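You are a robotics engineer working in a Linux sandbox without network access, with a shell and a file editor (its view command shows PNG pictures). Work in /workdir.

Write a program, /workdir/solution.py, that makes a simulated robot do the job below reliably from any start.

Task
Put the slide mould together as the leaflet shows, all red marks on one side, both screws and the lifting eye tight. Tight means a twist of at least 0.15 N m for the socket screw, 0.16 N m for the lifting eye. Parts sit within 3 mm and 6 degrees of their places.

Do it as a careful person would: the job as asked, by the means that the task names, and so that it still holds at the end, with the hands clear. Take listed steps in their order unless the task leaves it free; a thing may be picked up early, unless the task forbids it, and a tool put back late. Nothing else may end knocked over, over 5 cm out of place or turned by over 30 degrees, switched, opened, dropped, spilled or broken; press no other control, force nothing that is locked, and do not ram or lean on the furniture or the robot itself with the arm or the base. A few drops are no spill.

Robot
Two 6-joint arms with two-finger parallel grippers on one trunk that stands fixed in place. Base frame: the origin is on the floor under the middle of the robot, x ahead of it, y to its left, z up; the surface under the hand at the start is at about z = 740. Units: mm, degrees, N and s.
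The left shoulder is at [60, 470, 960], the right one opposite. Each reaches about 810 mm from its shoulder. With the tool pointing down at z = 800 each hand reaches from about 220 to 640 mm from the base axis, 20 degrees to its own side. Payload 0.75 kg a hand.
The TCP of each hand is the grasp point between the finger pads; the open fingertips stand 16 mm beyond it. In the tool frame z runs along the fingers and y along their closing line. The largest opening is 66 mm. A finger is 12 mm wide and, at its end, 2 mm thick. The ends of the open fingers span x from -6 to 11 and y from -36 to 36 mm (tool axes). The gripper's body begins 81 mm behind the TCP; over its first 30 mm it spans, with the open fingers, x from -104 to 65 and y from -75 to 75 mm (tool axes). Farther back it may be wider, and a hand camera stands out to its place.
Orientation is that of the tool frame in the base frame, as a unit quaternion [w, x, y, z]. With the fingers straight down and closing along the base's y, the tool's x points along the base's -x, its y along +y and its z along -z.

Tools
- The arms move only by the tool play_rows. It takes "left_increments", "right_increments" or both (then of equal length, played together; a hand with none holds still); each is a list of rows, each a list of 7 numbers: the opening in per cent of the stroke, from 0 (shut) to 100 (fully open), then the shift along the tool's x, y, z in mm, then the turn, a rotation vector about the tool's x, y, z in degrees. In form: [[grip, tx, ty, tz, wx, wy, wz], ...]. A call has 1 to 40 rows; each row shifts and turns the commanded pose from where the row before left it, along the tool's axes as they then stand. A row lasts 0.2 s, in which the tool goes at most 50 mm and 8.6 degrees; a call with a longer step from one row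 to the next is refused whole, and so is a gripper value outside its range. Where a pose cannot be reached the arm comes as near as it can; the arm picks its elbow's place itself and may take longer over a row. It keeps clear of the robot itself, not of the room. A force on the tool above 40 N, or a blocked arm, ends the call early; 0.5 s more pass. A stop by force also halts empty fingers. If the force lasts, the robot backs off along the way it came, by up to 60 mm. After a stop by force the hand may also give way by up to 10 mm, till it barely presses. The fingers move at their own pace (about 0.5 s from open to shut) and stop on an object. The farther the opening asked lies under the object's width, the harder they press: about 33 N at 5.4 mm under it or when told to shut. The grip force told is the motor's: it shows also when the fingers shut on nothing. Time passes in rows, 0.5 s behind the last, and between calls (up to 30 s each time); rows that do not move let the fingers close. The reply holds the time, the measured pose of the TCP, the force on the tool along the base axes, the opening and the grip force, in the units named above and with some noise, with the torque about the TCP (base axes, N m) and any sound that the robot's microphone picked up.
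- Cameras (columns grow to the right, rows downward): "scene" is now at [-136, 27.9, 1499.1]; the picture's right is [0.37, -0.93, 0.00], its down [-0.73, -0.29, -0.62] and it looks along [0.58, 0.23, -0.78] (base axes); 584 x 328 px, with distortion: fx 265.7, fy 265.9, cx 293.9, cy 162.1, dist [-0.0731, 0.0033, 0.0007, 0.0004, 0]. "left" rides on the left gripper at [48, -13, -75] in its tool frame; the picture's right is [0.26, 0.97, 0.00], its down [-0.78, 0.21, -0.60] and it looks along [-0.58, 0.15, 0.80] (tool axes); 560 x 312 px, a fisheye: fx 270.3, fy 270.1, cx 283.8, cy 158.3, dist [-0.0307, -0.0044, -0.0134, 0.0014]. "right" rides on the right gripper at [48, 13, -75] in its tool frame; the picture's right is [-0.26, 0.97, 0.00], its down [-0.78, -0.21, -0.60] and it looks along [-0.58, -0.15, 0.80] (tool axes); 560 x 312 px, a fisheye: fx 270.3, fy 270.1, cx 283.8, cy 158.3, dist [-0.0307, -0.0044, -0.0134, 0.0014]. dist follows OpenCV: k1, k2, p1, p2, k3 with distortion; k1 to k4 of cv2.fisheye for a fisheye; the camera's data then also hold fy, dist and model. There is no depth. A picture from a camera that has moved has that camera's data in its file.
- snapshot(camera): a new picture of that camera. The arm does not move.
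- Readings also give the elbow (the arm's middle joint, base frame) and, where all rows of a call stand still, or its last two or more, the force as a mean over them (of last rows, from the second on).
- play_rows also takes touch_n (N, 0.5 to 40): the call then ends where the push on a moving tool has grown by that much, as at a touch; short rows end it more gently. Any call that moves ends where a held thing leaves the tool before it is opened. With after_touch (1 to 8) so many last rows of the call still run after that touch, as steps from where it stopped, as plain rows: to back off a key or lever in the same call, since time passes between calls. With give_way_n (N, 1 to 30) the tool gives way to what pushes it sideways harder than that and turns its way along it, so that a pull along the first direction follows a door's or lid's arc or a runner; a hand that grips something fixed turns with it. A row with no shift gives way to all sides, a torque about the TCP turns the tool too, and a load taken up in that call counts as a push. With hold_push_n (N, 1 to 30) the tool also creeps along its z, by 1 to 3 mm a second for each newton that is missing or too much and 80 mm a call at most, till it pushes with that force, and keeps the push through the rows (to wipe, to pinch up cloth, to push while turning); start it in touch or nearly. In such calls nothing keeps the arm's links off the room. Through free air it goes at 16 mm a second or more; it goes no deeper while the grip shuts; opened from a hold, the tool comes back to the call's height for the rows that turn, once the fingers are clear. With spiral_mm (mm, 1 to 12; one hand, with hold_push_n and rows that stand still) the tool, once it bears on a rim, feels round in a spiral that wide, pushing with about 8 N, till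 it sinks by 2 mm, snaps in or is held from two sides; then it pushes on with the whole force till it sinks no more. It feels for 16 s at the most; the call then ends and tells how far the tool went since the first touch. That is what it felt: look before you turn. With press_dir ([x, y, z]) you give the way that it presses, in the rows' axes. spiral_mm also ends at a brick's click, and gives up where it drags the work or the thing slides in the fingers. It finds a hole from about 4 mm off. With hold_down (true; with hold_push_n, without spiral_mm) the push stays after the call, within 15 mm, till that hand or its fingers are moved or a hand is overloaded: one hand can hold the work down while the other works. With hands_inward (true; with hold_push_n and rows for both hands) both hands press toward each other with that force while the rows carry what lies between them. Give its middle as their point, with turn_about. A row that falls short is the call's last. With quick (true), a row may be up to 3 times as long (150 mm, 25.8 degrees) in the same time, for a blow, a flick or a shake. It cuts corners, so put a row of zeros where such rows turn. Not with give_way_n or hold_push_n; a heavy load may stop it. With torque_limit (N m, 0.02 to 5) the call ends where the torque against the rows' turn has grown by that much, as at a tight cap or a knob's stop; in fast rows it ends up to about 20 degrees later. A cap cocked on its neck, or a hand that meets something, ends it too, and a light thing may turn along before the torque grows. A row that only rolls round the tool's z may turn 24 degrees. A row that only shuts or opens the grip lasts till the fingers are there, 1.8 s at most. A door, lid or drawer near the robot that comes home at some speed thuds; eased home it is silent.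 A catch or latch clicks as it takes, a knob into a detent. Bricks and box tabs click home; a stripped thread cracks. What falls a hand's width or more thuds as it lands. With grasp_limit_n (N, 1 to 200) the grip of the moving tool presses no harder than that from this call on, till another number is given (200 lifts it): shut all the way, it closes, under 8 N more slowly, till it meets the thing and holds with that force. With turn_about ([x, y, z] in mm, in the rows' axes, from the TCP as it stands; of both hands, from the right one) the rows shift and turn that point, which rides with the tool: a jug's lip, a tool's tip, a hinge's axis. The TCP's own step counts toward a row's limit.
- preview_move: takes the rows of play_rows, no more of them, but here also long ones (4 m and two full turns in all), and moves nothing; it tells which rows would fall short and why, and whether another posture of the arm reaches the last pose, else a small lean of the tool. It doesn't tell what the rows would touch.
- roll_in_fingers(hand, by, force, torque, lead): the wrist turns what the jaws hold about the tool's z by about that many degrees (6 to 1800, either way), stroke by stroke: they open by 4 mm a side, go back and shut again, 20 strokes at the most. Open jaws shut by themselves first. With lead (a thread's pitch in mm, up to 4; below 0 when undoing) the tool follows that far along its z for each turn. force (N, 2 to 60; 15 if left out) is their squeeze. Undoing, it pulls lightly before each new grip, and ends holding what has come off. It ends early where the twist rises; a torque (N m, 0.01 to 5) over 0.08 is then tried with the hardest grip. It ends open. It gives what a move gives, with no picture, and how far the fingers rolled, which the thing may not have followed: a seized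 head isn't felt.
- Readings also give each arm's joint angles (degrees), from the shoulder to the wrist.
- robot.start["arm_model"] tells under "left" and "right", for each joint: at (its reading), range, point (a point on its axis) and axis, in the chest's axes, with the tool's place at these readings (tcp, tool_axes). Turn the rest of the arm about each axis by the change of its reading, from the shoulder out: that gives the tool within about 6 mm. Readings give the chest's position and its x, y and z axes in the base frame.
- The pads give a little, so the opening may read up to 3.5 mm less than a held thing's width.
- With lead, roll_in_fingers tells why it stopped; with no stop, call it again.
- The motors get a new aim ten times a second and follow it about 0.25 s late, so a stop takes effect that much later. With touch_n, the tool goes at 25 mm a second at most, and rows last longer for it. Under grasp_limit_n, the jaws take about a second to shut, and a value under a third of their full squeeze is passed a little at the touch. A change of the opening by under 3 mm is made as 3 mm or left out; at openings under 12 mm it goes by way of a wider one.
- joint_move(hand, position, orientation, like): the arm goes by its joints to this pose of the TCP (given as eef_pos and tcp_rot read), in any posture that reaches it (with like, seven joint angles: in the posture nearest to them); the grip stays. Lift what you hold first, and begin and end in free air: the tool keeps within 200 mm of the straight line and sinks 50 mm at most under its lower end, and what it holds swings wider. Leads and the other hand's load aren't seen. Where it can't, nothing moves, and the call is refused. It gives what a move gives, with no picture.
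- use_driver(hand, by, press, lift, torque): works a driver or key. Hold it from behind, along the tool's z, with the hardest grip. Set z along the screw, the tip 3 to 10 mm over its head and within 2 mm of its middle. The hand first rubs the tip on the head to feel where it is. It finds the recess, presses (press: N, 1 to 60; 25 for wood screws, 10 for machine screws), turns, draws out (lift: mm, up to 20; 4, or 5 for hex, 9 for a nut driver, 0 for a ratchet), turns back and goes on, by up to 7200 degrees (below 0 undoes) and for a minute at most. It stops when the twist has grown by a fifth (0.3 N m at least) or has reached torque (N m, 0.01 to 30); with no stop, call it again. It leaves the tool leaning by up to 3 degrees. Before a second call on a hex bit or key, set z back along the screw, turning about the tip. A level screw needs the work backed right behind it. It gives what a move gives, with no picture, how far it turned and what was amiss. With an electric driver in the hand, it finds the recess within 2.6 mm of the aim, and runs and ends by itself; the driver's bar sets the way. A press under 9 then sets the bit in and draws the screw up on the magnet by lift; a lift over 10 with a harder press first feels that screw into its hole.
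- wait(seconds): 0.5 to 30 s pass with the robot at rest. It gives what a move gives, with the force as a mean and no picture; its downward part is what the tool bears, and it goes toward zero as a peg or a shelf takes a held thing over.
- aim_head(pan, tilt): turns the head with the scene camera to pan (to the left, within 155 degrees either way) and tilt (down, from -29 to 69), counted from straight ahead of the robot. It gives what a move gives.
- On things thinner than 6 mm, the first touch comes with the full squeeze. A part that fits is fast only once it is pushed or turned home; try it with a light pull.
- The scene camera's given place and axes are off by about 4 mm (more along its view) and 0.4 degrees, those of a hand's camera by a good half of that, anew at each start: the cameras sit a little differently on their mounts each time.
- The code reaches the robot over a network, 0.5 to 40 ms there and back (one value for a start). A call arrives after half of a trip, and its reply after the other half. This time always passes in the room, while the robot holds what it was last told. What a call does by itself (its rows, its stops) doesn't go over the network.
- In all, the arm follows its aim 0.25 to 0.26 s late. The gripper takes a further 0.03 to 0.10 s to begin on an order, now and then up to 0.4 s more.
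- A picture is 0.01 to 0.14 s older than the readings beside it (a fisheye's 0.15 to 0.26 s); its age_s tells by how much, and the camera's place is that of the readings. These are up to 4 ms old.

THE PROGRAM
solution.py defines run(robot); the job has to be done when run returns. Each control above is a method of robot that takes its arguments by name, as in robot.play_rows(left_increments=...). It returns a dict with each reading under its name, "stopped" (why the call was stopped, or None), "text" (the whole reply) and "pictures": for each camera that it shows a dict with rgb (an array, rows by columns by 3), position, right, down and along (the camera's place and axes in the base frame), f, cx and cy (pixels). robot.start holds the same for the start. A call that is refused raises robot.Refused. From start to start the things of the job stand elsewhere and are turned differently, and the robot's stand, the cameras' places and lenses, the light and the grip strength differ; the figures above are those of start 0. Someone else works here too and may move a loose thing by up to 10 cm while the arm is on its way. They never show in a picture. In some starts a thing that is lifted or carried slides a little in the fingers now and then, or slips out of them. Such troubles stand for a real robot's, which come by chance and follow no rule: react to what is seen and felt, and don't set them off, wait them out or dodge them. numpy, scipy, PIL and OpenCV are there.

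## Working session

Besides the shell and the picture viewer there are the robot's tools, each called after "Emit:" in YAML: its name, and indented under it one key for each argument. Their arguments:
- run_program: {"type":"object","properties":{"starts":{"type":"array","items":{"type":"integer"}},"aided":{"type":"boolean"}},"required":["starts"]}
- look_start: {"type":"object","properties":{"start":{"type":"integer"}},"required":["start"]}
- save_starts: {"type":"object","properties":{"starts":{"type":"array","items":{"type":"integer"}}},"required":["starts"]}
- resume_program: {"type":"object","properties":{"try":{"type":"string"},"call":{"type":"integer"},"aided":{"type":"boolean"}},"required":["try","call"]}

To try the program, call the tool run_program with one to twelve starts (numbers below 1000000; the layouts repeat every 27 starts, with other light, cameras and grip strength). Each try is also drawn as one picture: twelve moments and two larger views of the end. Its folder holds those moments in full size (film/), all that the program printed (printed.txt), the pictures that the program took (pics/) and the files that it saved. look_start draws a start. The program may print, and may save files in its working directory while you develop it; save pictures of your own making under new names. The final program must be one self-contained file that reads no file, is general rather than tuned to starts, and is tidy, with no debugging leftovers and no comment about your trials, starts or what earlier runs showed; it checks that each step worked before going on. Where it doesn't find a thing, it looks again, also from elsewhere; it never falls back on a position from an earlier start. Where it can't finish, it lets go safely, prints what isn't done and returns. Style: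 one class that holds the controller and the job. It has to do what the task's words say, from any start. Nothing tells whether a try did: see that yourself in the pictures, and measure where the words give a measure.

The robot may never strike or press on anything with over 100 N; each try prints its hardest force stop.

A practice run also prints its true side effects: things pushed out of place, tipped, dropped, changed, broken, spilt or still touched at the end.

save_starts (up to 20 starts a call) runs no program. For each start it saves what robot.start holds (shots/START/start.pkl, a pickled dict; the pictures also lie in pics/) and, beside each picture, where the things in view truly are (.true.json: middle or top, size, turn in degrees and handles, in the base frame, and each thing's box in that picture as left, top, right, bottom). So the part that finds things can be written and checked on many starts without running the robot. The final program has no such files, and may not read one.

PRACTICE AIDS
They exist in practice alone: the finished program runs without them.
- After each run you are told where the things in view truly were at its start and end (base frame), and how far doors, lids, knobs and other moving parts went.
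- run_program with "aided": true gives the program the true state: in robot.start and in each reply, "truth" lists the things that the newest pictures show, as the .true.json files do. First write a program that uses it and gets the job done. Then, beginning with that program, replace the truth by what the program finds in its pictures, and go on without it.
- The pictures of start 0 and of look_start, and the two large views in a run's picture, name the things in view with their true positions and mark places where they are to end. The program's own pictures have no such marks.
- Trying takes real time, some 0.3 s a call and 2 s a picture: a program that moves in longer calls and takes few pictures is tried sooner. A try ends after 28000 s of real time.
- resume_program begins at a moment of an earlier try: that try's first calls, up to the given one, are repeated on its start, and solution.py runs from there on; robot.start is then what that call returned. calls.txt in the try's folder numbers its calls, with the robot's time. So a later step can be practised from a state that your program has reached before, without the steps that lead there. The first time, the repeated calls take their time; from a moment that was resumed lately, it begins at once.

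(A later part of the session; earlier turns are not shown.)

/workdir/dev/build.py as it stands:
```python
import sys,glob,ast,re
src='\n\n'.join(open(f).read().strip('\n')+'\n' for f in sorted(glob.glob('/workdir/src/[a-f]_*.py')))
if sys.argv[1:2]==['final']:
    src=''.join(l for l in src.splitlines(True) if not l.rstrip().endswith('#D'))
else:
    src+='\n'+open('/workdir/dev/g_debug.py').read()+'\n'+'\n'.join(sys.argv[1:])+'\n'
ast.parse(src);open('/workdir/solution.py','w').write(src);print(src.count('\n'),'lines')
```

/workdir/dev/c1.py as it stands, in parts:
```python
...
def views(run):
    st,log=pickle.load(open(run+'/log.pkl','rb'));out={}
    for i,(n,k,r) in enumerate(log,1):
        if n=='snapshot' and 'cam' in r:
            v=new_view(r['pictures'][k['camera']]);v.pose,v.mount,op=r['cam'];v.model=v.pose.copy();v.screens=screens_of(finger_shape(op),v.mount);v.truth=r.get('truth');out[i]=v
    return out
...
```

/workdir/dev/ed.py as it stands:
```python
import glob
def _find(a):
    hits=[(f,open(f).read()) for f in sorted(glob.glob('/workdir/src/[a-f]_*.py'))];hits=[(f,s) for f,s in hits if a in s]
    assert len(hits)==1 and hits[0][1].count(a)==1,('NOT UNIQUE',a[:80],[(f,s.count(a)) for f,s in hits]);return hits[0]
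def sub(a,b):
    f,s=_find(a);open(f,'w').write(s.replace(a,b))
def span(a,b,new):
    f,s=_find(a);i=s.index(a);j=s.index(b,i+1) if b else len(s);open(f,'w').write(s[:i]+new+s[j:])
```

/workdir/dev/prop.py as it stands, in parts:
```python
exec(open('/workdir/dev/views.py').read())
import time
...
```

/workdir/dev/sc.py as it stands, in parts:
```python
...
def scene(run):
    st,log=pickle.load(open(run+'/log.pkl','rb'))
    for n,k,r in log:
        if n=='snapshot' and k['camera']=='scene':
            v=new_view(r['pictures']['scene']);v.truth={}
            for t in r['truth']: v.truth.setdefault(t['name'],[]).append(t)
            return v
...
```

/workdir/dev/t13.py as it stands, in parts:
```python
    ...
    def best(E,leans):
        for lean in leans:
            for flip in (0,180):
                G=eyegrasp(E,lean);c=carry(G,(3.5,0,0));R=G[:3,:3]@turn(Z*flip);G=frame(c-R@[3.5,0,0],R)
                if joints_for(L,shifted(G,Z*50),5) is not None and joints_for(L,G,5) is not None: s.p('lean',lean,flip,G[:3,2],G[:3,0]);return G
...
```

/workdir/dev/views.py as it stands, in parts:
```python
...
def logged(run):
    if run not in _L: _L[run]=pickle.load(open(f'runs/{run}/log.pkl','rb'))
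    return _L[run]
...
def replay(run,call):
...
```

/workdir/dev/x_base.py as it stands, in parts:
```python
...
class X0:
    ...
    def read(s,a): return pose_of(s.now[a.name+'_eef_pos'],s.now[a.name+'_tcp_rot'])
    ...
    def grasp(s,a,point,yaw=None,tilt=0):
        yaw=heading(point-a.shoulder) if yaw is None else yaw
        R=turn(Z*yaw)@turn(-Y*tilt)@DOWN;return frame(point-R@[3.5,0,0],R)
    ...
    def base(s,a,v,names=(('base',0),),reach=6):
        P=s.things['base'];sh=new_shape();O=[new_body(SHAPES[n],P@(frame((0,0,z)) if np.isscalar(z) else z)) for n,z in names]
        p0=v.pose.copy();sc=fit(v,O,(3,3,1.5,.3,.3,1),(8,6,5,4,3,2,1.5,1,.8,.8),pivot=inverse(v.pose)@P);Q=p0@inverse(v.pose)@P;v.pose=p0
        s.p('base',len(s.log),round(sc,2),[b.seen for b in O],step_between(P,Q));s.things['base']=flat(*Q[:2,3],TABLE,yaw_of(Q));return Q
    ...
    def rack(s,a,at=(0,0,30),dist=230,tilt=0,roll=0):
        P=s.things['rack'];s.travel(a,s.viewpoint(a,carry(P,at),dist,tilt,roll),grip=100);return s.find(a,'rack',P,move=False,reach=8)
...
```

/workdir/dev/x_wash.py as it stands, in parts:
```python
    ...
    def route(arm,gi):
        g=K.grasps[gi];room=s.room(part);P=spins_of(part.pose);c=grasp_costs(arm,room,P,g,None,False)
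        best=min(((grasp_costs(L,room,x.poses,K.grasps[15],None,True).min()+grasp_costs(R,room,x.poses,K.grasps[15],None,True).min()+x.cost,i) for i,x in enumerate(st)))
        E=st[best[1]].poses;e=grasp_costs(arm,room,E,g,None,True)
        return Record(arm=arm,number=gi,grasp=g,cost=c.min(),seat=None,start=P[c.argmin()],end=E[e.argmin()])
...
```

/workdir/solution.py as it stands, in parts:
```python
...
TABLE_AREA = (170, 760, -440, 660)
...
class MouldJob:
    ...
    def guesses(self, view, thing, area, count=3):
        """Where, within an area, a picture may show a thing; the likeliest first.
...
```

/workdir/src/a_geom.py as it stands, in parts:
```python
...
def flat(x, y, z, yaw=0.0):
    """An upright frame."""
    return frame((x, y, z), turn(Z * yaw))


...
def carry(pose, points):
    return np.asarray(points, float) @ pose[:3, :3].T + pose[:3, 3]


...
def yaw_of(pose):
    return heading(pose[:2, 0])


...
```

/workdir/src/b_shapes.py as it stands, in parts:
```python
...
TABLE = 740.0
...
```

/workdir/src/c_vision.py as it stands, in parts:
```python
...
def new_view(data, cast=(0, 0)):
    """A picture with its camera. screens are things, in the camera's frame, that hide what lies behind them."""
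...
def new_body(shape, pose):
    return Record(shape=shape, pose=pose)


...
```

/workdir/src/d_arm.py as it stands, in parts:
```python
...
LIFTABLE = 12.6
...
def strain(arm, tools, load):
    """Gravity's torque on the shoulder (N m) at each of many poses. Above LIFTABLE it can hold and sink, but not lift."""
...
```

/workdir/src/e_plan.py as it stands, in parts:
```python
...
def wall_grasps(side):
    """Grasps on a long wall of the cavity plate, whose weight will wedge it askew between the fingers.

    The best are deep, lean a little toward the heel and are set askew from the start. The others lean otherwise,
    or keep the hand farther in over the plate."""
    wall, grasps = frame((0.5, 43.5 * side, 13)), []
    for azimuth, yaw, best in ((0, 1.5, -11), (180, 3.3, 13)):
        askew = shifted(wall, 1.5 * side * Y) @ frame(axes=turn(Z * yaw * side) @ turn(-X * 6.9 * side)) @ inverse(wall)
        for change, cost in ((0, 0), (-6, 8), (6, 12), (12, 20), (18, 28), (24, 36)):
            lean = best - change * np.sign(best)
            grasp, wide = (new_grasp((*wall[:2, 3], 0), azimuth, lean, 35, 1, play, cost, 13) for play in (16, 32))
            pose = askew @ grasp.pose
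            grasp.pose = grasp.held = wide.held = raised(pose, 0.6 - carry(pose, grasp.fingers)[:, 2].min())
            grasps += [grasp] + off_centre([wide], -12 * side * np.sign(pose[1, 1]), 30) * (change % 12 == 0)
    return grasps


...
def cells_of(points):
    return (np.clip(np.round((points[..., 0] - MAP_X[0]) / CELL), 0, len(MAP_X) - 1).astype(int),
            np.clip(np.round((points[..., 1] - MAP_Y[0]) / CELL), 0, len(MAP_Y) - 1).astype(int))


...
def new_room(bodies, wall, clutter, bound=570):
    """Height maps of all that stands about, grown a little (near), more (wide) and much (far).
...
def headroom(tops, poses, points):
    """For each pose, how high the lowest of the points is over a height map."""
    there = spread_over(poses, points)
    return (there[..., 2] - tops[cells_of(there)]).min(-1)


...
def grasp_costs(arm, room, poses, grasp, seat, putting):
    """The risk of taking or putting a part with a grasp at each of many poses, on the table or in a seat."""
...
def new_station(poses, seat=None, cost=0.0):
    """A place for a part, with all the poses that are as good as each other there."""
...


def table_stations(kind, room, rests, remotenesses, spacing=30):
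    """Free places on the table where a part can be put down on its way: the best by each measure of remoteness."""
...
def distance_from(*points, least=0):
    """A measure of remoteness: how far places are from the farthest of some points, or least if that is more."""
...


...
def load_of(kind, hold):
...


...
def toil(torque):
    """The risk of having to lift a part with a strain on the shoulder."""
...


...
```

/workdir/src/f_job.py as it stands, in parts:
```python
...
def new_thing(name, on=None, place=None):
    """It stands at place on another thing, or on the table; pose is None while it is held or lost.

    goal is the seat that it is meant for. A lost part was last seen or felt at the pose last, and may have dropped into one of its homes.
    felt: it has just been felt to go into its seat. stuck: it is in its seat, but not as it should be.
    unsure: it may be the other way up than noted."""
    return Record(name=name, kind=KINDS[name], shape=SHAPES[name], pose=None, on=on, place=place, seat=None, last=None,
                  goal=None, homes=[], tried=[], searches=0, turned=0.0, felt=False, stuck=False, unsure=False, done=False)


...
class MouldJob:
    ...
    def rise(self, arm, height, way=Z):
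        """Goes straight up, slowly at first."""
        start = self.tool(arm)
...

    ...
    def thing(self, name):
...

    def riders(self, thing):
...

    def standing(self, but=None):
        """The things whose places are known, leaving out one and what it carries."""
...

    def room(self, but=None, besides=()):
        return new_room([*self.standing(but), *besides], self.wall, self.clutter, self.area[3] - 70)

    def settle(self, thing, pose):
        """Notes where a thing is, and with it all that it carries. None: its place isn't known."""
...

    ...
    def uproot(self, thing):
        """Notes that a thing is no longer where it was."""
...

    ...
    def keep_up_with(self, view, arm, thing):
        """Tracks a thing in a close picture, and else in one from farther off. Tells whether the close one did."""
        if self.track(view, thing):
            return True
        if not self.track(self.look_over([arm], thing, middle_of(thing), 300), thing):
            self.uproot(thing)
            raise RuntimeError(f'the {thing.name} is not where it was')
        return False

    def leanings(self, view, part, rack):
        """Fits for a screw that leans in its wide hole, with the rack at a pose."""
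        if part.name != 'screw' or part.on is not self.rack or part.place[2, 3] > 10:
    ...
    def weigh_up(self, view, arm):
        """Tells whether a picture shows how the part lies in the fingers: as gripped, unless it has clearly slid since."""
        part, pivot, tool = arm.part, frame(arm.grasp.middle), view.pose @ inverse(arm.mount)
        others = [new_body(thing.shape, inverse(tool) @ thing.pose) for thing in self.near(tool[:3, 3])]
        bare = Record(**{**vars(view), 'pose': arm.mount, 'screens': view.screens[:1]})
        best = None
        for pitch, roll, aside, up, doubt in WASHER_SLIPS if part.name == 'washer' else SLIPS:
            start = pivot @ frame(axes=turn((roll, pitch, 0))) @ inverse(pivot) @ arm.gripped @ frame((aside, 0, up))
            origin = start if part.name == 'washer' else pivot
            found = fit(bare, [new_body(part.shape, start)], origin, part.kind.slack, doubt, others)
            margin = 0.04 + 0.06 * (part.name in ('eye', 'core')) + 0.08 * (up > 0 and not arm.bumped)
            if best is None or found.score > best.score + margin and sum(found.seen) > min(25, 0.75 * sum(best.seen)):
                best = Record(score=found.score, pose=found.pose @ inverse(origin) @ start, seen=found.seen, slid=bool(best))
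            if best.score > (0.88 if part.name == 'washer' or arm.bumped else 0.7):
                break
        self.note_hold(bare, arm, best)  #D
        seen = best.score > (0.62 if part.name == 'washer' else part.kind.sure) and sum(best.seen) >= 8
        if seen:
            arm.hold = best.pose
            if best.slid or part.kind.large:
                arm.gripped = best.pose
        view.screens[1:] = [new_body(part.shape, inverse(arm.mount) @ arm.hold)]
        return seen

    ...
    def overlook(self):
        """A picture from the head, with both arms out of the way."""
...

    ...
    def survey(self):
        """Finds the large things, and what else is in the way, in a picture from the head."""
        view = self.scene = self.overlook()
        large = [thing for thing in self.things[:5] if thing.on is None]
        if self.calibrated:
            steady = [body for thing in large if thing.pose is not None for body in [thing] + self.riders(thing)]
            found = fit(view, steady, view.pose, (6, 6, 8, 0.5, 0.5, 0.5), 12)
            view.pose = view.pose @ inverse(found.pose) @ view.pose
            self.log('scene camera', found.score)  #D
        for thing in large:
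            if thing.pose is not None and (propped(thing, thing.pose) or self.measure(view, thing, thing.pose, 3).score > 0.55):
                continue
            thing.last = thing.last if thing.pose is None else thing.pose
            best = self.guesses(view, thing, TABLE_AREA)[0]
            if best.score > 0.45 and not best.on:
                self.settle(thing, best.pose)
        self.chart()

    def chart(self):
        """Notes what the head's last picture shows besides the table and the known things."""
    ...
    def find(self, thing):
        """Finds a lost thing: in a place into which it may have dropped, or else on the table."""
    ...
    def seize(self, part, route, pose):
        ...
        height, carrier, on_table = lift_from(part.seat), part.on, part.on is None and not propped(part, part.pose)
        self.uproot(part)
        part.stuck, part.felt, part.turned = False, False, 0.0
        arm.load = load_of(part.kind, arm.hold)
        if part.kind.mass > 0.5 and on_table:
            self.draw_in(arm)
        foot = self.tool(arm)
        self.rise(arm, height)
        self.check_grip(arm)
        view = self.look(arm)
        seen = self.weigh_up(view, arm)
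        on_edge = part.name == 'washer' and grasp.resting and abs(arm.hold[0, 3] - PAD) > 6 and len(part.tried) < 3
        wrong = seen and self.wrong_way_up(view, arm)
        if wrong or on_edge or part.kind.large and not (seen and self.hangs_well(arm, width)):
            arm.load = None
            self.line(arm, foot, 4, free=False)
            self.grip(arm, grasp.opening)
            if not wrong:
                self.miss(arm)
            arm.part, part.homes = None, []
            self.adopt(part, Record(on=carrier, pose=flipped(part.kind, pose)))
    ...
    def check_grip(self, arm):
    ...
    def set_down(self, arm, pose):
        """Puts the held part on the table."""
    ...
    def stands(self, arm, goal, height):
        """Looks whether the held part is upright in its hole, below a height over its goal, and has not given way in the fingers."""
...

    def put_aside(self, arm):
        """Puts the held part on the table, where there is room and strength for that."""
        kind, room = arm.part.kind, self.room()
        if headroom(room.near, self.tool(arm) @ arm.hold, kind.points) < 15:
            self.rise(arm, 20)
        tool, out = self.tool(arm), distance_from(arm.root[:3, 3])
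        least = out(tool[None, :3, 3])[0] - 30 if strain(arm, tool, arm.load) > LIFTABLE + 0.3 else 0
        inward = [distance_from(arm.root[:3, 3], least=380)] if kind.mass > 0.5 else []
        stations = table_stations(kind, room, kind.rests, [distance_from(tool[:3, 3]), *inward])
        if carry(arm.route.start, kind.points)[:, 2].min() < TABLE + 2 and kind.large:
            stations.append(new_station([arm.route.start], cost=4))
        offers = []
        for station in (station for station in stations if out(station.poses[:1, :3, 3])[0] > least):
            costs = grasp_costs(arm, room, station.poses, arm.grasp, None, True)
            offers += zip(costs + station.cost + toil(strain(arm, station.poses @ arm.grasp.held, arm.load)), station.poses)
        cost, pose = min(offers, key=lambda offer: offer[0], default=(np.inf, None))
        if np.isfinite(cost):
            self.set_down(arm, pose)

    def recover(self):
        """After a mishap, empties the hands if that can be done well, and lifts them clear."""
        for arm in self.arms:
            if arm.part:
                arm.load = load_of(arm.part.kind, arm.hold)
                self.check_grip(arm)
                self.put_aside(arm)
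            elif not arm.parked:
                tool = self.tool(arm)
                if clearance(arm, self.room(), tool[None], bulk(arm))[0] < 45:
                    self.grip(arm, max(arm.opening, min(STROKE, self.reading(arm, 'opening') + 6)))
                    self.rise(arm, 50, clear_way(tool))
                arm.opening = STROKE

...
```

```bash
cd /workdir; cp -r src old/src19; cat > /tmp/e3.py <<'E'
exec(open('/workdir/dev/ed.py').read())
sub("""        return new_room([*self.standing(but), *besides], self.wall, self.clutter, self.area[3] - 70)
""",'''        """The room as it stands. A base or rack that is lost from sight is taken to be where it last was."""
        lost = [thing for thing in (self.base, self.rack) if thing.pose is None and thing.last is not None]
        bodies = [new_body(thing.shape, thing.last) for thing in lost]
        bodies += [new_body(rider.shape, thing.last @ rider.place) for thing in lost for rider in self.riders(thing)]
        return new_room([*self.standing(but), *besides, *bodies], self.wall, self.clutter, self.area[3] - 70)
''')
sub('''        """Tracks a thing in a close picture, and else in one from farther off. Tells whether the close one did."""
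''','''        """Tracks a thing in a close picture, else from farther off, and a base or rack also from the head.

        Tells whether the close picture did."""
''')
sub("""            self.uproot(thing)
            raise RuntimeError(f'the {thing.name} is not where it was')
        return False
""","""            self.uproot(thing)
            if thing.kind.grasps or arm.part and arm.part.kind.large:
                raise RuntimeError(f'the {thing.name} is not where it was')
            self.find(thing)
        return False
""")
sub("""(0.62 if part.name == 'washer' else part.kind.sure) and sum""","""(0.62 if part.name in ('washer', 'screw') else part.kind.sure) and sum""")
sub("""        self.check_grip(arm)
        self.weigh_up(view, arm)
        close = self.keep_up_with""","""        self.check_grip(arm)
        if not self.weigh_up(view, arm) and part.name == 'screw' and part.slides < 3:
            part.slides += 1
            raise RuntimeError('the screw has slid in the fingers')
        close = self.keep_up_with""")
sub("""searches=0, turned=0.0, felt""","""searches=0, slides=0, turned=0.0, felt""")
sub("""stuck=False, unsure=False, done=False)""","""stuck=False, unsure=False,
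                  done=False)""")
span('''    def put_aside(self, arm):''','''    def recover(self):''','''    def put_aside(self, arm):
        """Puts the held part on the table, where there is room and strength for that; a small one where both arms can reach it.

        A place that it could not be brought to is not tried again."""
        kind, room = arm.part.kind, self.room()
        if headroom(room.near, self.tool(arm) @ arm.hold, kind.points) < 15:
            self.rise(arm, 20)
        tool, out = self.tool(arm), distance_from(arm.root[:3, 3])
        least = out(tool[None, :3, 3])[0] - 30 if strain(arm, tool, arm.load) > LIFTABLE + 0.3 else 0
        shared = distance_from(*(other.root[:3, 3] for other in self.arms), least=450)
        further = [distance_from(arm.root[:3, 3], least=380)] if kind.mass > 0.5 else [] if kind.large else [shared]
        stations = table_stations(kind, room, kind.rests, [distance_from(tool[:3, 3]), *further])
        if carry(arm.route.start, kind.points)[:, 2].min() < TABLE + 2 and kind.large:
            stations.append(new_station([arm.route.start], cost=4))
        offers = []
        for station in (station for station in stations if out(station.poses[:1, :3, 3])[0] > least):
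            costs = grasp_costs(arm, room, station.poses, arm.grasp, None, True) + station.cost
            costs += 0 if kind.large else shared(station.poses[:, :3, 3]) / 40
            offers += zip(costs + toil(strain(arm, station.poses @ arm.grasp.held, arm.load)), station.poses)
        cost, pose = min(offers, key=lambda offer: offer[0], default=(np.inf, None))
        if np.isfinite(cost):
            try:
                self.set_down(arm, pose)
            except RuntimeError:
                self.clutter[cells_of(carry(pose, kind.middle))] = True
                raise

''')
E
python3 /tmp/e3.py; cat > /tmp/t12.py <<'E'
exec(open('/workdir/dev/views.py').read())
run='052_start166';L=logged(run)
def load(f):
    d=json.load(open(f[:-3]+'json'));d=d.get('camera',d)
    return new_view(dict(d,rgb=cv2.imread(f)[...,::-1]))
for name in ('washer','screw','pin','cavity plate','eye'):
    V=[v for v in L['views'] if v['part']==name]
    V=[v for v in V if v['arm']=='left'][1]
    s,view=replay(run,V['call']);arm=s.arm
    s.scene=load('runs/054_start193/pics/707_scene.png') if name in('washer','screw') else None
    if s.scene: s.chart()
    arm.grasp=min(arm.part.kind.grasps,key=lambda g:np.abs(g.held@arm.hold-np.eye(4)).sum());arm.route=Record(start=flat(300,0,TABLE+50,0));arm.load=load_of(arm.part.kind,arm.hold)
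    s.tool=lambda a:V['tool'];s.rise=lambda *a:None
    def sd(arm,pose): print(name,'->',pose[:3,3].round(),pose[2,2].round(1),'from',V['tool'][:3,3].round());raise RuntimeError('x')
    s.set_down=sd
    for k in range(3):
        if k==1: s.uproot(s.base)
        try: s.put_aside(arm)
        except RuntimeError as e: pass
    if name=='washer':
        s.scene=load('runs/055_start193/pics/939_scene.png');s.overlook=lambda:s.scene;s.ready=True
        s.rack.pose=None;s.settle(s.rack,None);s.find(s.base);print('base',s.base.pose[:3,3].round(1),yaw_of(s.base.pose))
E
python3 /tmp/t12.py
```

```text
washer -> [270.   5. 740.] 1.0 from [412. 159. 838.]
washer -> [360.   5. 740.] 1.0 from [412. 159. 838.]
washer -> [330.  95. 740.] 1.0 from [412. 159. 838.]
numpy/_core/fromnumeric.py:3860: RuntimeWarning: Mean of empty slice.
  return _methods._mean(a, axis=axis, dtype=dtype,
numpy/_core/_methods.py:144: RuntimeWarning: invalid value encountered in scalar divide
  ret = ret.dtype.type(ret / rcount)
Traceback (most recent call last):
  File "/tmp/t12.py", line 22, in <module>
    s.rack.pose=None;s.settle(s.rack,None);s.find(s.base);print('base',s.base.pose[:3,3].round(1),yaw_of(s.base.pose))
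                                           ~~~~~~^^^^^^^^
  File "f_job.py", line 892, in find
  File "f_job.py", line 737, in survey
  File "src/c_vision.py", line 296, in fit
    widths = np.r_[np.geomspace(first, 0.8, int(4 + 2.5 * np.log(first))), 0.8]
                                            ~~~^^^^^^^^^^^^^^^^^^^^^^^^^
ValueError: cannot convert float NaN to integer
```

```bash
cd /workdir; cat > /tmp/e4.py <<'E'
exec(open('/workdir/dev/ed.py').read())
sub("""        view = self.scene = self.overlook()
        large = [thing for thing in self.things[:5] if thing.on is None]
        if self.calibrated:
""","""        view, large = self.overlook(), [thing for thing in self.things[:5] if thing.on is None]
        if self.ready and self.base.pose is None:
            view.pose = self.scene.pose
        elif self.calibrated:
""")
sub("""                self.settle(thing, best.pose)
        self.chart()
""","""                self.settle(thing, best.pose)
        self.scene = view
        self.chart()
""")
E
python3 /tmp/e4.py; sed -i "s/s.scene=load('runs\/055_start193\/pics\/939_scene.png');s.overlook=lambda:s.scene;s.ready=True/s.overlook=lambda:load('runs\/055_start193\/pics\/939_scene.png');s.ready=True;s.base.pose=s.base.last;s.settle(s.base,s.base.last);s.survey();print(s.base.pose[:3,3]);s.uproot(s.base)/" /tmp/t12.py; python3 /tmp/t12.py; sed -n '/def survey/,/def chart/p' src/f_job.py; python3 dev/build.py final; python3 dev/lint.py | head -6
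```

```text
washer -> [270.   5. 740.] 1.0 from [412. 159. 838.]
washer -> [360.   5. 740.] 1.0 from [412. 159. 838.]
washer -> [330.  95. 740.] 1.0 from [412. 159. 838.]
[471.37 154.76 740.  ]
    def survey(self):
        """Finds the large things, and what else is in the way, in a picture from the head."""
        view, large = self.overlook(), [thing for thing in self.things[:5] if thing.on is None]
        if self.ready and self.base.pose is None:
            view.pose = self.scene.pose
        elif self.calibrated:
            steady = [body for thing in large if thing.pose is not None for body in [thing] + self.riders(thing)]
            found = fit(view, steady, view.pose, (6, 6, 8, 0.5, 0.5, 0.5), 12)
            view.pose = view.pose @ inverse(found.pose) @ view.pose
            self.log('scene camera', found.score)  #D
        for thing in large:
            if thing.pose is not None and (propped(thing, thing.pose) or self.measure(view, thing, thing.pose, 3).score > 0.55):
                continue
            thing.last = thing.last if thing.pose is None else thing.pose
            best = self.guesses(view, thing, TABLE_AREA)[0]
            if best.score > 0.45 and not best.on:
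                self.settle(thing, best.pose)
        self.scene = view
        self.chart()

    def chart(self):
3146 lines
unused def __init__
unused in confirm {'hunches'}
never read: []
classes ['MouldJob']
lines 3146 >130: 22 >140: []
['# ----------------------------------------------------------', '# ----------------------------------------------------------', '# ----------------------------------------------------------', '# ----------------------------------------------------------', '# ----------------------------------------------------------', '# The jaws open to opening between strokes, and shut to abou', '# the share loose of its turns. It is tight once it has so m', '# ----------------------------------------------------------', '# ----------------------------------------------------------', '# ----------------------------------------------------------', '# ----------------------------------------------------------', '# ----------------------------------------------------------', '# ----------------------------------------------------------', '# ----------------------------------------------------------', '# ----------------------------------------------------------', '# ----------------------------------------------------------', '# ----------------------------------------------------------']
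Traceback (most recent call last):
  File "/tmp/t12.py", line 22, in <module>
    s.rack.pose=None;s.settle(s.rack,None);s.find(s.base);print('base',s.base.pose[:3,3].round(1),yaw_of(s.base.pose))
                                           ~~~~~~^^^^^^^^
  File "f_job.py", line 895, in find
  File "f_job.py", line 871, in locate
  File "f_job.py", line 846, in follow
  File "f_job.py", line 813, in confirm
  File "f_job.py", line 361, in look_over
  File "f_job.py", line 344, in look_at
  File "f_job.py", line 361, in <lambda>
  File "src/d_arm.py", line 171, in viewpoints
    target = carry(arm.mount, distance * unit(Z - 0.2 * Y))
  File "src/a_geom.py", line 50, in carry
    return np.asarray(points, float) @ pose[:3, :3].T + pose[:3, 3]
                                       ~~~~^^^^^^^^
TypeError: 'NoneType' object is not subscriptable
```

```bash
cd /workdir; sed -i "s/s.rack.pose=None;s.settle(s.rack,None);s.find(s.base)/print(s.measure(s.scene,s.base,s.base.last,3).score,show(s.guesses(s.scene,s.base,TABLE_AREA),s.base),yaw_of(s.base.last),s.rack.pose[:3,3]);s.survey();print(s.base.pose)#/" /tmp/t12.py; python3 /tmp/t12.py 2>&1 | tail -25
```

```text
washer -> [270.   5. 740.] 1.0 from [412. 159. 838.]
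washer -> [360.   5. 740.] 1.0 from [412. 159. 838.]
washer -> [330.  95. 740.] 1.0 from [412. 159. 838.]
[471.37 154.76 740.  ]
0.531643929468127 (447,158,755 -100 e32 c69) (468,155,755 -96 e56 c43) (650,514,755 -129 e17 c60) (636,512,755 -139 e16 c60) -93.96603438355103 [ 532.77 -127.78  740.  ]
None
screw -> [270.   5. 740.] 1.0 from [441. 155. 896.]
screw -> [345.   5. 740.] 1.0 from [441. 155. 896.]
screw -> [270. -70. 740.] 1.0 from [441. 155. 896.]
pin -> [240.   5. 740.] 1.0 from [437. 255. 837.]
pin -> [315.   5. 740.] 1.0 from [437. 255. 837.]
pin -> [240. -70. 740.] 1.0 from [437. 255. 837.]
cavity plate -> [240. 560. 740.] 1.0 from [314. 165. 903.]
cavity plate -> [270. 365. 740.] 1.0 from [314. 165. 903.]
cavity plate -> [375. 545. 740.] 1.0 from [314. 165. 903.]
eye -> [222. -13. 753.] -0.2 from [484. 210. 853.]
eye -> [385.  -2. 753.] -0.2 from [484. 210. 853.]
eye -> [ 222. -118.  753.] -0.2 from [484. 210. 853.]
```

```bash
cd /workdir; sed -n '/def survey/,/^    def /p' src/f_job.py; sed -n '/def guesses/,/^    def /p' src/*.py; cat /tmp/t12.py
```

```text
    def survey(self):
        """Finds the large things, and what else is in the way, in a picture from the head."""
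        view, large = self.overlook(), [thing for thing in self.things[:5] if thing.on is None]
        if self.ready and self.base.pose is None:
            view.pose = self.scene.pose
        elif self.calibrated:
            steady = [body for thing in large if thing.pose is not None for body in [thing] + self.riders(thing)]
            found = fit(view, steady, view.pose, (6, 6, 8, 0.5, 0.5, 0.5), 12)
            view.pose = view.pose @ inverse(found.pose) @ view.pose
            self.log('scene camera', found.score)  #D
        for thing in large:
            if thing.pose is not None and (propped(thing, thing.pose) or self.measure(view, thing, thing.pose, 3).score > 0.55):
                continue
            thing.last = thing.last if thing.pose is None else thing.pose
            best = self.guesses(view, thing, TABLE_AREA)[0]
            if best.score > 0.45 and not best.on:
                self.settle(thing, best.pose)
        self.scene = view
        self.chart()

    def chart(self):
    def guesses(self, view, thing, area, count=3):
        """Where, within an area, a picture may show a thing; the likeliest first.

        They are found by colour, by edges in a close picture, and from where the thing last was."""
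        kind, found, grounds = thing.kind, [], self.grounds(thing, area)
        close = view.fisheye and bool(kind.grasps) and not kind.name.endswith('plate')
        bare = wiped(view, self.standing(thing)) if close else view
        for index, rest in enumerate(kind.rests + kind.perches):
            size, marks = np.ptp(carry(rest, kind.points), axis=0), self.marks(thing, index)
            turns = [0] if kind.round and abs(rest[2, 2]) > 0.9 else range(0, 360, 5 if size[:2].max() > 55 else 15)
            pitch = 3 if kind.large else 1.25 if view.fisheye else 2
            perched = index >= len(kind.rests)
            for ground in grounds[perched:]:
                poses = [] if perched else spot(view, marks, ground, turns, pitch, 2 if ground.on else count)
                if close and size[2] < 30 or kind.grasps and size[2] < 31 and not ground.on:
                    poses += scan(bare, kind.shape, rest, ground, turns, 0.8 * pitch, 2 if ground.on else 4)
                if perched:
                    poses = [spins[colour_scores(view, marks, ground, spins).argmax()] for spins in (spins_of(pose, 4) for pose in poses)]
                if kind.large and thing.last is not None and not ground.on:
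                    poses.append(flat(*thing.last[:2, 3], TABLE, yaw_of(thing.last)))
                for pose in poses:
                    guess = self.measure(view if thing.name == 'eye' else bare, thing, pose @ rest, 2.5 * pitch)
                    guess.colour = colour_scores(view, marks, ground, np.array([pose, guess.pose @ inverse(rest)])) @ (0.3, 0.7)
                    guess.on = ground.on
                    if thing.name == 'washer' and ground.on is self.base:
                        guess.colour = kind.plain + 0.01
                    found.append(guess)
        if kind.large and kind.grasps and thing.last is not None:
            found += self.proppings(bare, thing, area if view.fisheye else square(thing.last[:3, 3], 120))
        found.sort(key=lambda guess: -guess.score * (2 if view.fisheye else 1) - guess.colour)
        self.note_guesses(view, thing, found)  #D
        return found

    def proppings(self, view, thing, area):
exec(open('/workdir/dev/views.py').read())
run='052_start166';L=logged(run)
def load(f):
    d=json.load(open(f[:-3]+'json'));d=d.get('camera',d)
    return new_view(dict(d,rgb=cv2.imread(f)[...,::-1]))
for name in ('washer','screw','pin','cavity plate','eye'):
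    V=[v for v in L['views'] if v['part']==name]
    V=[v for v in V if v['arm']=='left'][1]
    s,view=replay(run,V['call']);arm=s.arm
    s.scene=load('runs/054_start193/pics/707_scene.png') if name in('washer','screw') else None
    if s.scene: s.chart()
    arm.grasp=min(arm.part.kind.grasps,key=lambda g:np.abs(g.held@arm.hold-np.eye(4)).sum());arm.route=Record(start=flat(300,0,TABLE+50,0));arm.load=load_of(arm.part.kind,arm.hold)
    s.tool=lambda a:V['tool'];s.rise=lambda *a:None
    def sd(arm,pose): print(name,'->',pose[:3,3].round(),pose[2,2].round(1),'from',V['tool'][:3,3].round());raise RuntimeError('x')
    s.set_down=sd
    for k in range(3):
        if k==1: s.uproot(s.base)
        try: s.put_aside(arm)
        except RuntimeError as e: pass
    if name=='washer':
        s.overlook=lambda:load('runs/055_start193/pics/939_scene.png');s.ready=True;s.base.pose=s.base.last;s.settle(s.base,s.base.last);s.survey();print(s.base.pose[:3,3]);s.uproot(s.base)
        print(s.measure(s.scene,s.base,s.base.last,3).score,show(s.guesses(s.scene,s.base,TABLE_AREA),s.base),yaw_of(s.base.last),s.rack.pose[:3,3]);s.survey();print(s.base.pose)#;print('base',s.base.pose[:3,3].round(1),yaw_of(s.base.pose))
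```

```bash
cd /workdir; cp -r src old/src20; python3 - <<'E'
exec(open('/workdir/dev/ed.py').read())
sub("""            best = self.guesses(view, thing, TABLE_AREA)[0]
            if best.score > 0.45 and not best.on:
                self.settle(thing, best.pose)
""","""            likeliest = self.guesses(view, thing, TABLE_AREA)[:3 if self.ready and not thing.kind.grasps else 1]
            best = max(likeliest, key=lambda guess: guess.score)
            if best.score > 0.45 and not best.on:
                self.settle(thing, best.pose)
""")
E
python3 dev/build.py final; python3 dev/lint.py; python3 /tmp/t12.py 2>&1 | tail -30; diff old/final055.py solution.py
```

```text
3147 lines
unused def __init__
unused in confirm {'hunches'}
never read: []
classes ['MouldJob']
lines 3147 >130: 22 >140: []
['# ----------------------------------------------------------', '# ----------------------------------------------------------', '# ----------------------------------------------------------', '# ----------------------------------------------------------', '# ----------------------------------------------------------', '# The jaws open to opening between strokes, and shut to abou', '# the share loose of its turns. It is tight once it has so m', '# ----------------------------------------------------------', '# ----------------------------------------------------------', '# ----------------------------------------------------------', '# ----------------------------------------------------------', '# ----------------------------------------------------------', '# ----------------------------------------------------------', '# ----------------------------------------------------------', '# ----------------------------------------------------------', '# ----------------------------------------------------------',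 '# ----------------------------------------------------------']
[]
washer -> [270.   5. 740.] 1.0 from [412. 159. 838.]
washer -> [360.   5. 740.] 1.0 from [412. 159. 838.]
washer -> [330.  95. 740.] 1.0 from [412. 159. 838.]
[468.41 155.16 740.  ]
0.6926796420221953 (465,155,755 -98 e70 c47) (447,158,755 -100 e32 c69) (650,514,755 -129 e17 c60) (636,512,755 -139 e16 c60) -96.05502430960331 [ 532.77 -127.78  740.  ]
[[ -0.14   0.99   0.   465.63]
 [ -0.99  -0.14   0.   155.61]
 [  0.     0.     1.   740.  ]
 [  0.     0.     0.     1.  ]]
screw -> [270.   5. 740.] 1.0 from [441. 155. 896.]
screw -> [345.   5. 740.] 1.0 from [441. 155. 896.]
screw -> [270. -70. 740.] 1.0 from [441. 155. 896.]
pin -> [240.   5. 740.] 1.0 from [437. 255. 837.]
pin -> [315.   5. 740.] 1.0 from [437. 255. 837.]
pin -> [240. -70. 740.] 1.0 from [437. 255. 837.]
cavity plate -> [240. 560. 740.] 1.0 from [314. 165. 903.]
cavity plate -> [270. 365. 740.] 1.0 from [314. 165. 903.]
cavity plate -> [375. 545. 740.] 1.0 from [314. 165. 903.]
eye -> [222. -13. 753.] -0.2 from [484. 210. 853.]
eye -> [385.  -2. 753.] -0.2 from [484. 210. 853.]
eye -> [ 222. -118.  753.] -0.2 from [484. 210. 853.]
1570c1570,1571
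<                   goal=None, homes=[], tried=[], searches=0, turned=0.0, felt=False, stuck=False, unsure=False, done=False)
---
>                   goal=None, homes=[], tried=[], searches=0, slides=0, turned=0.0, felt=False, stuck=False, unsure=False,
>                   done=False)
1815c1816,1820
<         return new_room([*self.standing(but), *besides], self.wall, self.clutter, self.area[3] - 70)
---
>         """The room as it stands. A base or rack that is lost from sight is taken to be where it last was."""
>         lost = [thing for thing in (self.base, self.rack) if thing.pose is None and thing.last is not None]
>         bodies = [new_body(thing.shape, thing.last) for thing in lost]
>         bodies += [new_body(rider.shape, thing.last @ rider.place) for thing in lost for rider in self.riders(thing)]
>         return new_room([*self.standing(but), *besides, *bodies], self.wall, self.clutter, self.area[3] - 70)
2060c2065,2067
<         """Tracks a thing in a close picture, and else in one from farther off. Tells whether the close one did."""
---
>         """Tracks a thing in a close picture, else from farther off, and a base or rack also from the head.
> 
>         Tells whether the close picture did."""
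2065c2072,2074
<             raise RuntimeError(f'the {thing.name} is not where it was')
---
>             if thing.kind.grasps or arm.part and arm.part.kind.large:
>                 raise RuntimeError(f'the {thing.name} is not where it was')
>             self.find(thing)
2178c2187
<         seen = best.score > (0.62 if part.name == 'washer' else part.kind.sure) and sum(best.seen) >= 8
---
>         seen = best.score > (0.62 if part.name in ('washer', 'screw') else part.kind.sure) and sum(best.seen) >= 8
2242,2244c2251,2254
<         view = self.scene = self.overlook()
<         large = [thing for thing in self.things[:5] if thing.on is None]
<         if self.calibrated:
---
>         view, large = self.overlook(), [thing for thing in self.things[:5] if thing.on is None]
>         if self.ready and self.base.pose is None:
>             view.pose = self.scene.pose
>         elif self.calibrated:
2252c2262,2263
<             best = self.guesses(view, thing, TABLE_AREA)[0]
---
>             likeliest = self.guesses(view, thing, TABLE_AREA)[:3 if self.ready and not thing.kind.grasps else 1]
>             best = max(likeliest, key=lambda guess: guess.score)
2254a2266
>         self.scene = view
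2599c2611,2613
<         self.weigh_up(view, arm)
---
>         if not self.weigh_up(view, arm) and part.name == 'screw' and part.slides < 3:
>             part.slides += 1
>             raise RuntimeError('the screw has slid in the fingers')
2977c2991,2993
<         """Puts the held part on the table, where there is room and strength for that."""
---
>         """Puts the held part on the table, where there is room and strength for that; a small one where both arms can reach it.
> 
>         A place that it could not be brought to is not tried again."""
2983,2984c2999,3001
<         inward = [distance_from(arm.root[:3, 3], least=380)] if kind.mass > 0.5 else []
<         stations = table_stations(kind, room, kind.rests, [distance_from(tool[:3, 3]), *inward])
---
>         shared = distance_from(*(other.root[:3, 3] for other in self.arms), least=450)
>         further = [distance_from(arm.root[:3, 3], least=380)] if kind.mass > 0.5 else [] if kind.large else [shared]
>         stations = table_stations(kind, room, kind.rests, [distance_from(tool[:3, 3]), *further])
2989,2990c3006,3008
<             costs = grasp_costs(arm, room, station.poses, arm.grasp, None, True)
<             offers += zip(costs + station.cost + toil(strain(arm, station.poses @ arm.grasp.held, arm.load)), station.poses)
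---
>             costs = grasp_costs(arm, room, station.poses, arm.grasp, None, True) + station.cost
>             costs += 0 if kind.large else shared(station.poses[:, :3, 3]) / 40
>             offers += zip(costs + toil(strain(arm, station.poses @ arm.grasp.held, arm.load)), station.poses)
2993c3011,3015
<             self.set_down(arm, pose)
---
>             try:
>                 self.set_down(arm, pose)
>             except RuntimeError:
>                 self.clutter[cells_of(carry(pose, kind.middle))] = True
>                 raise
```

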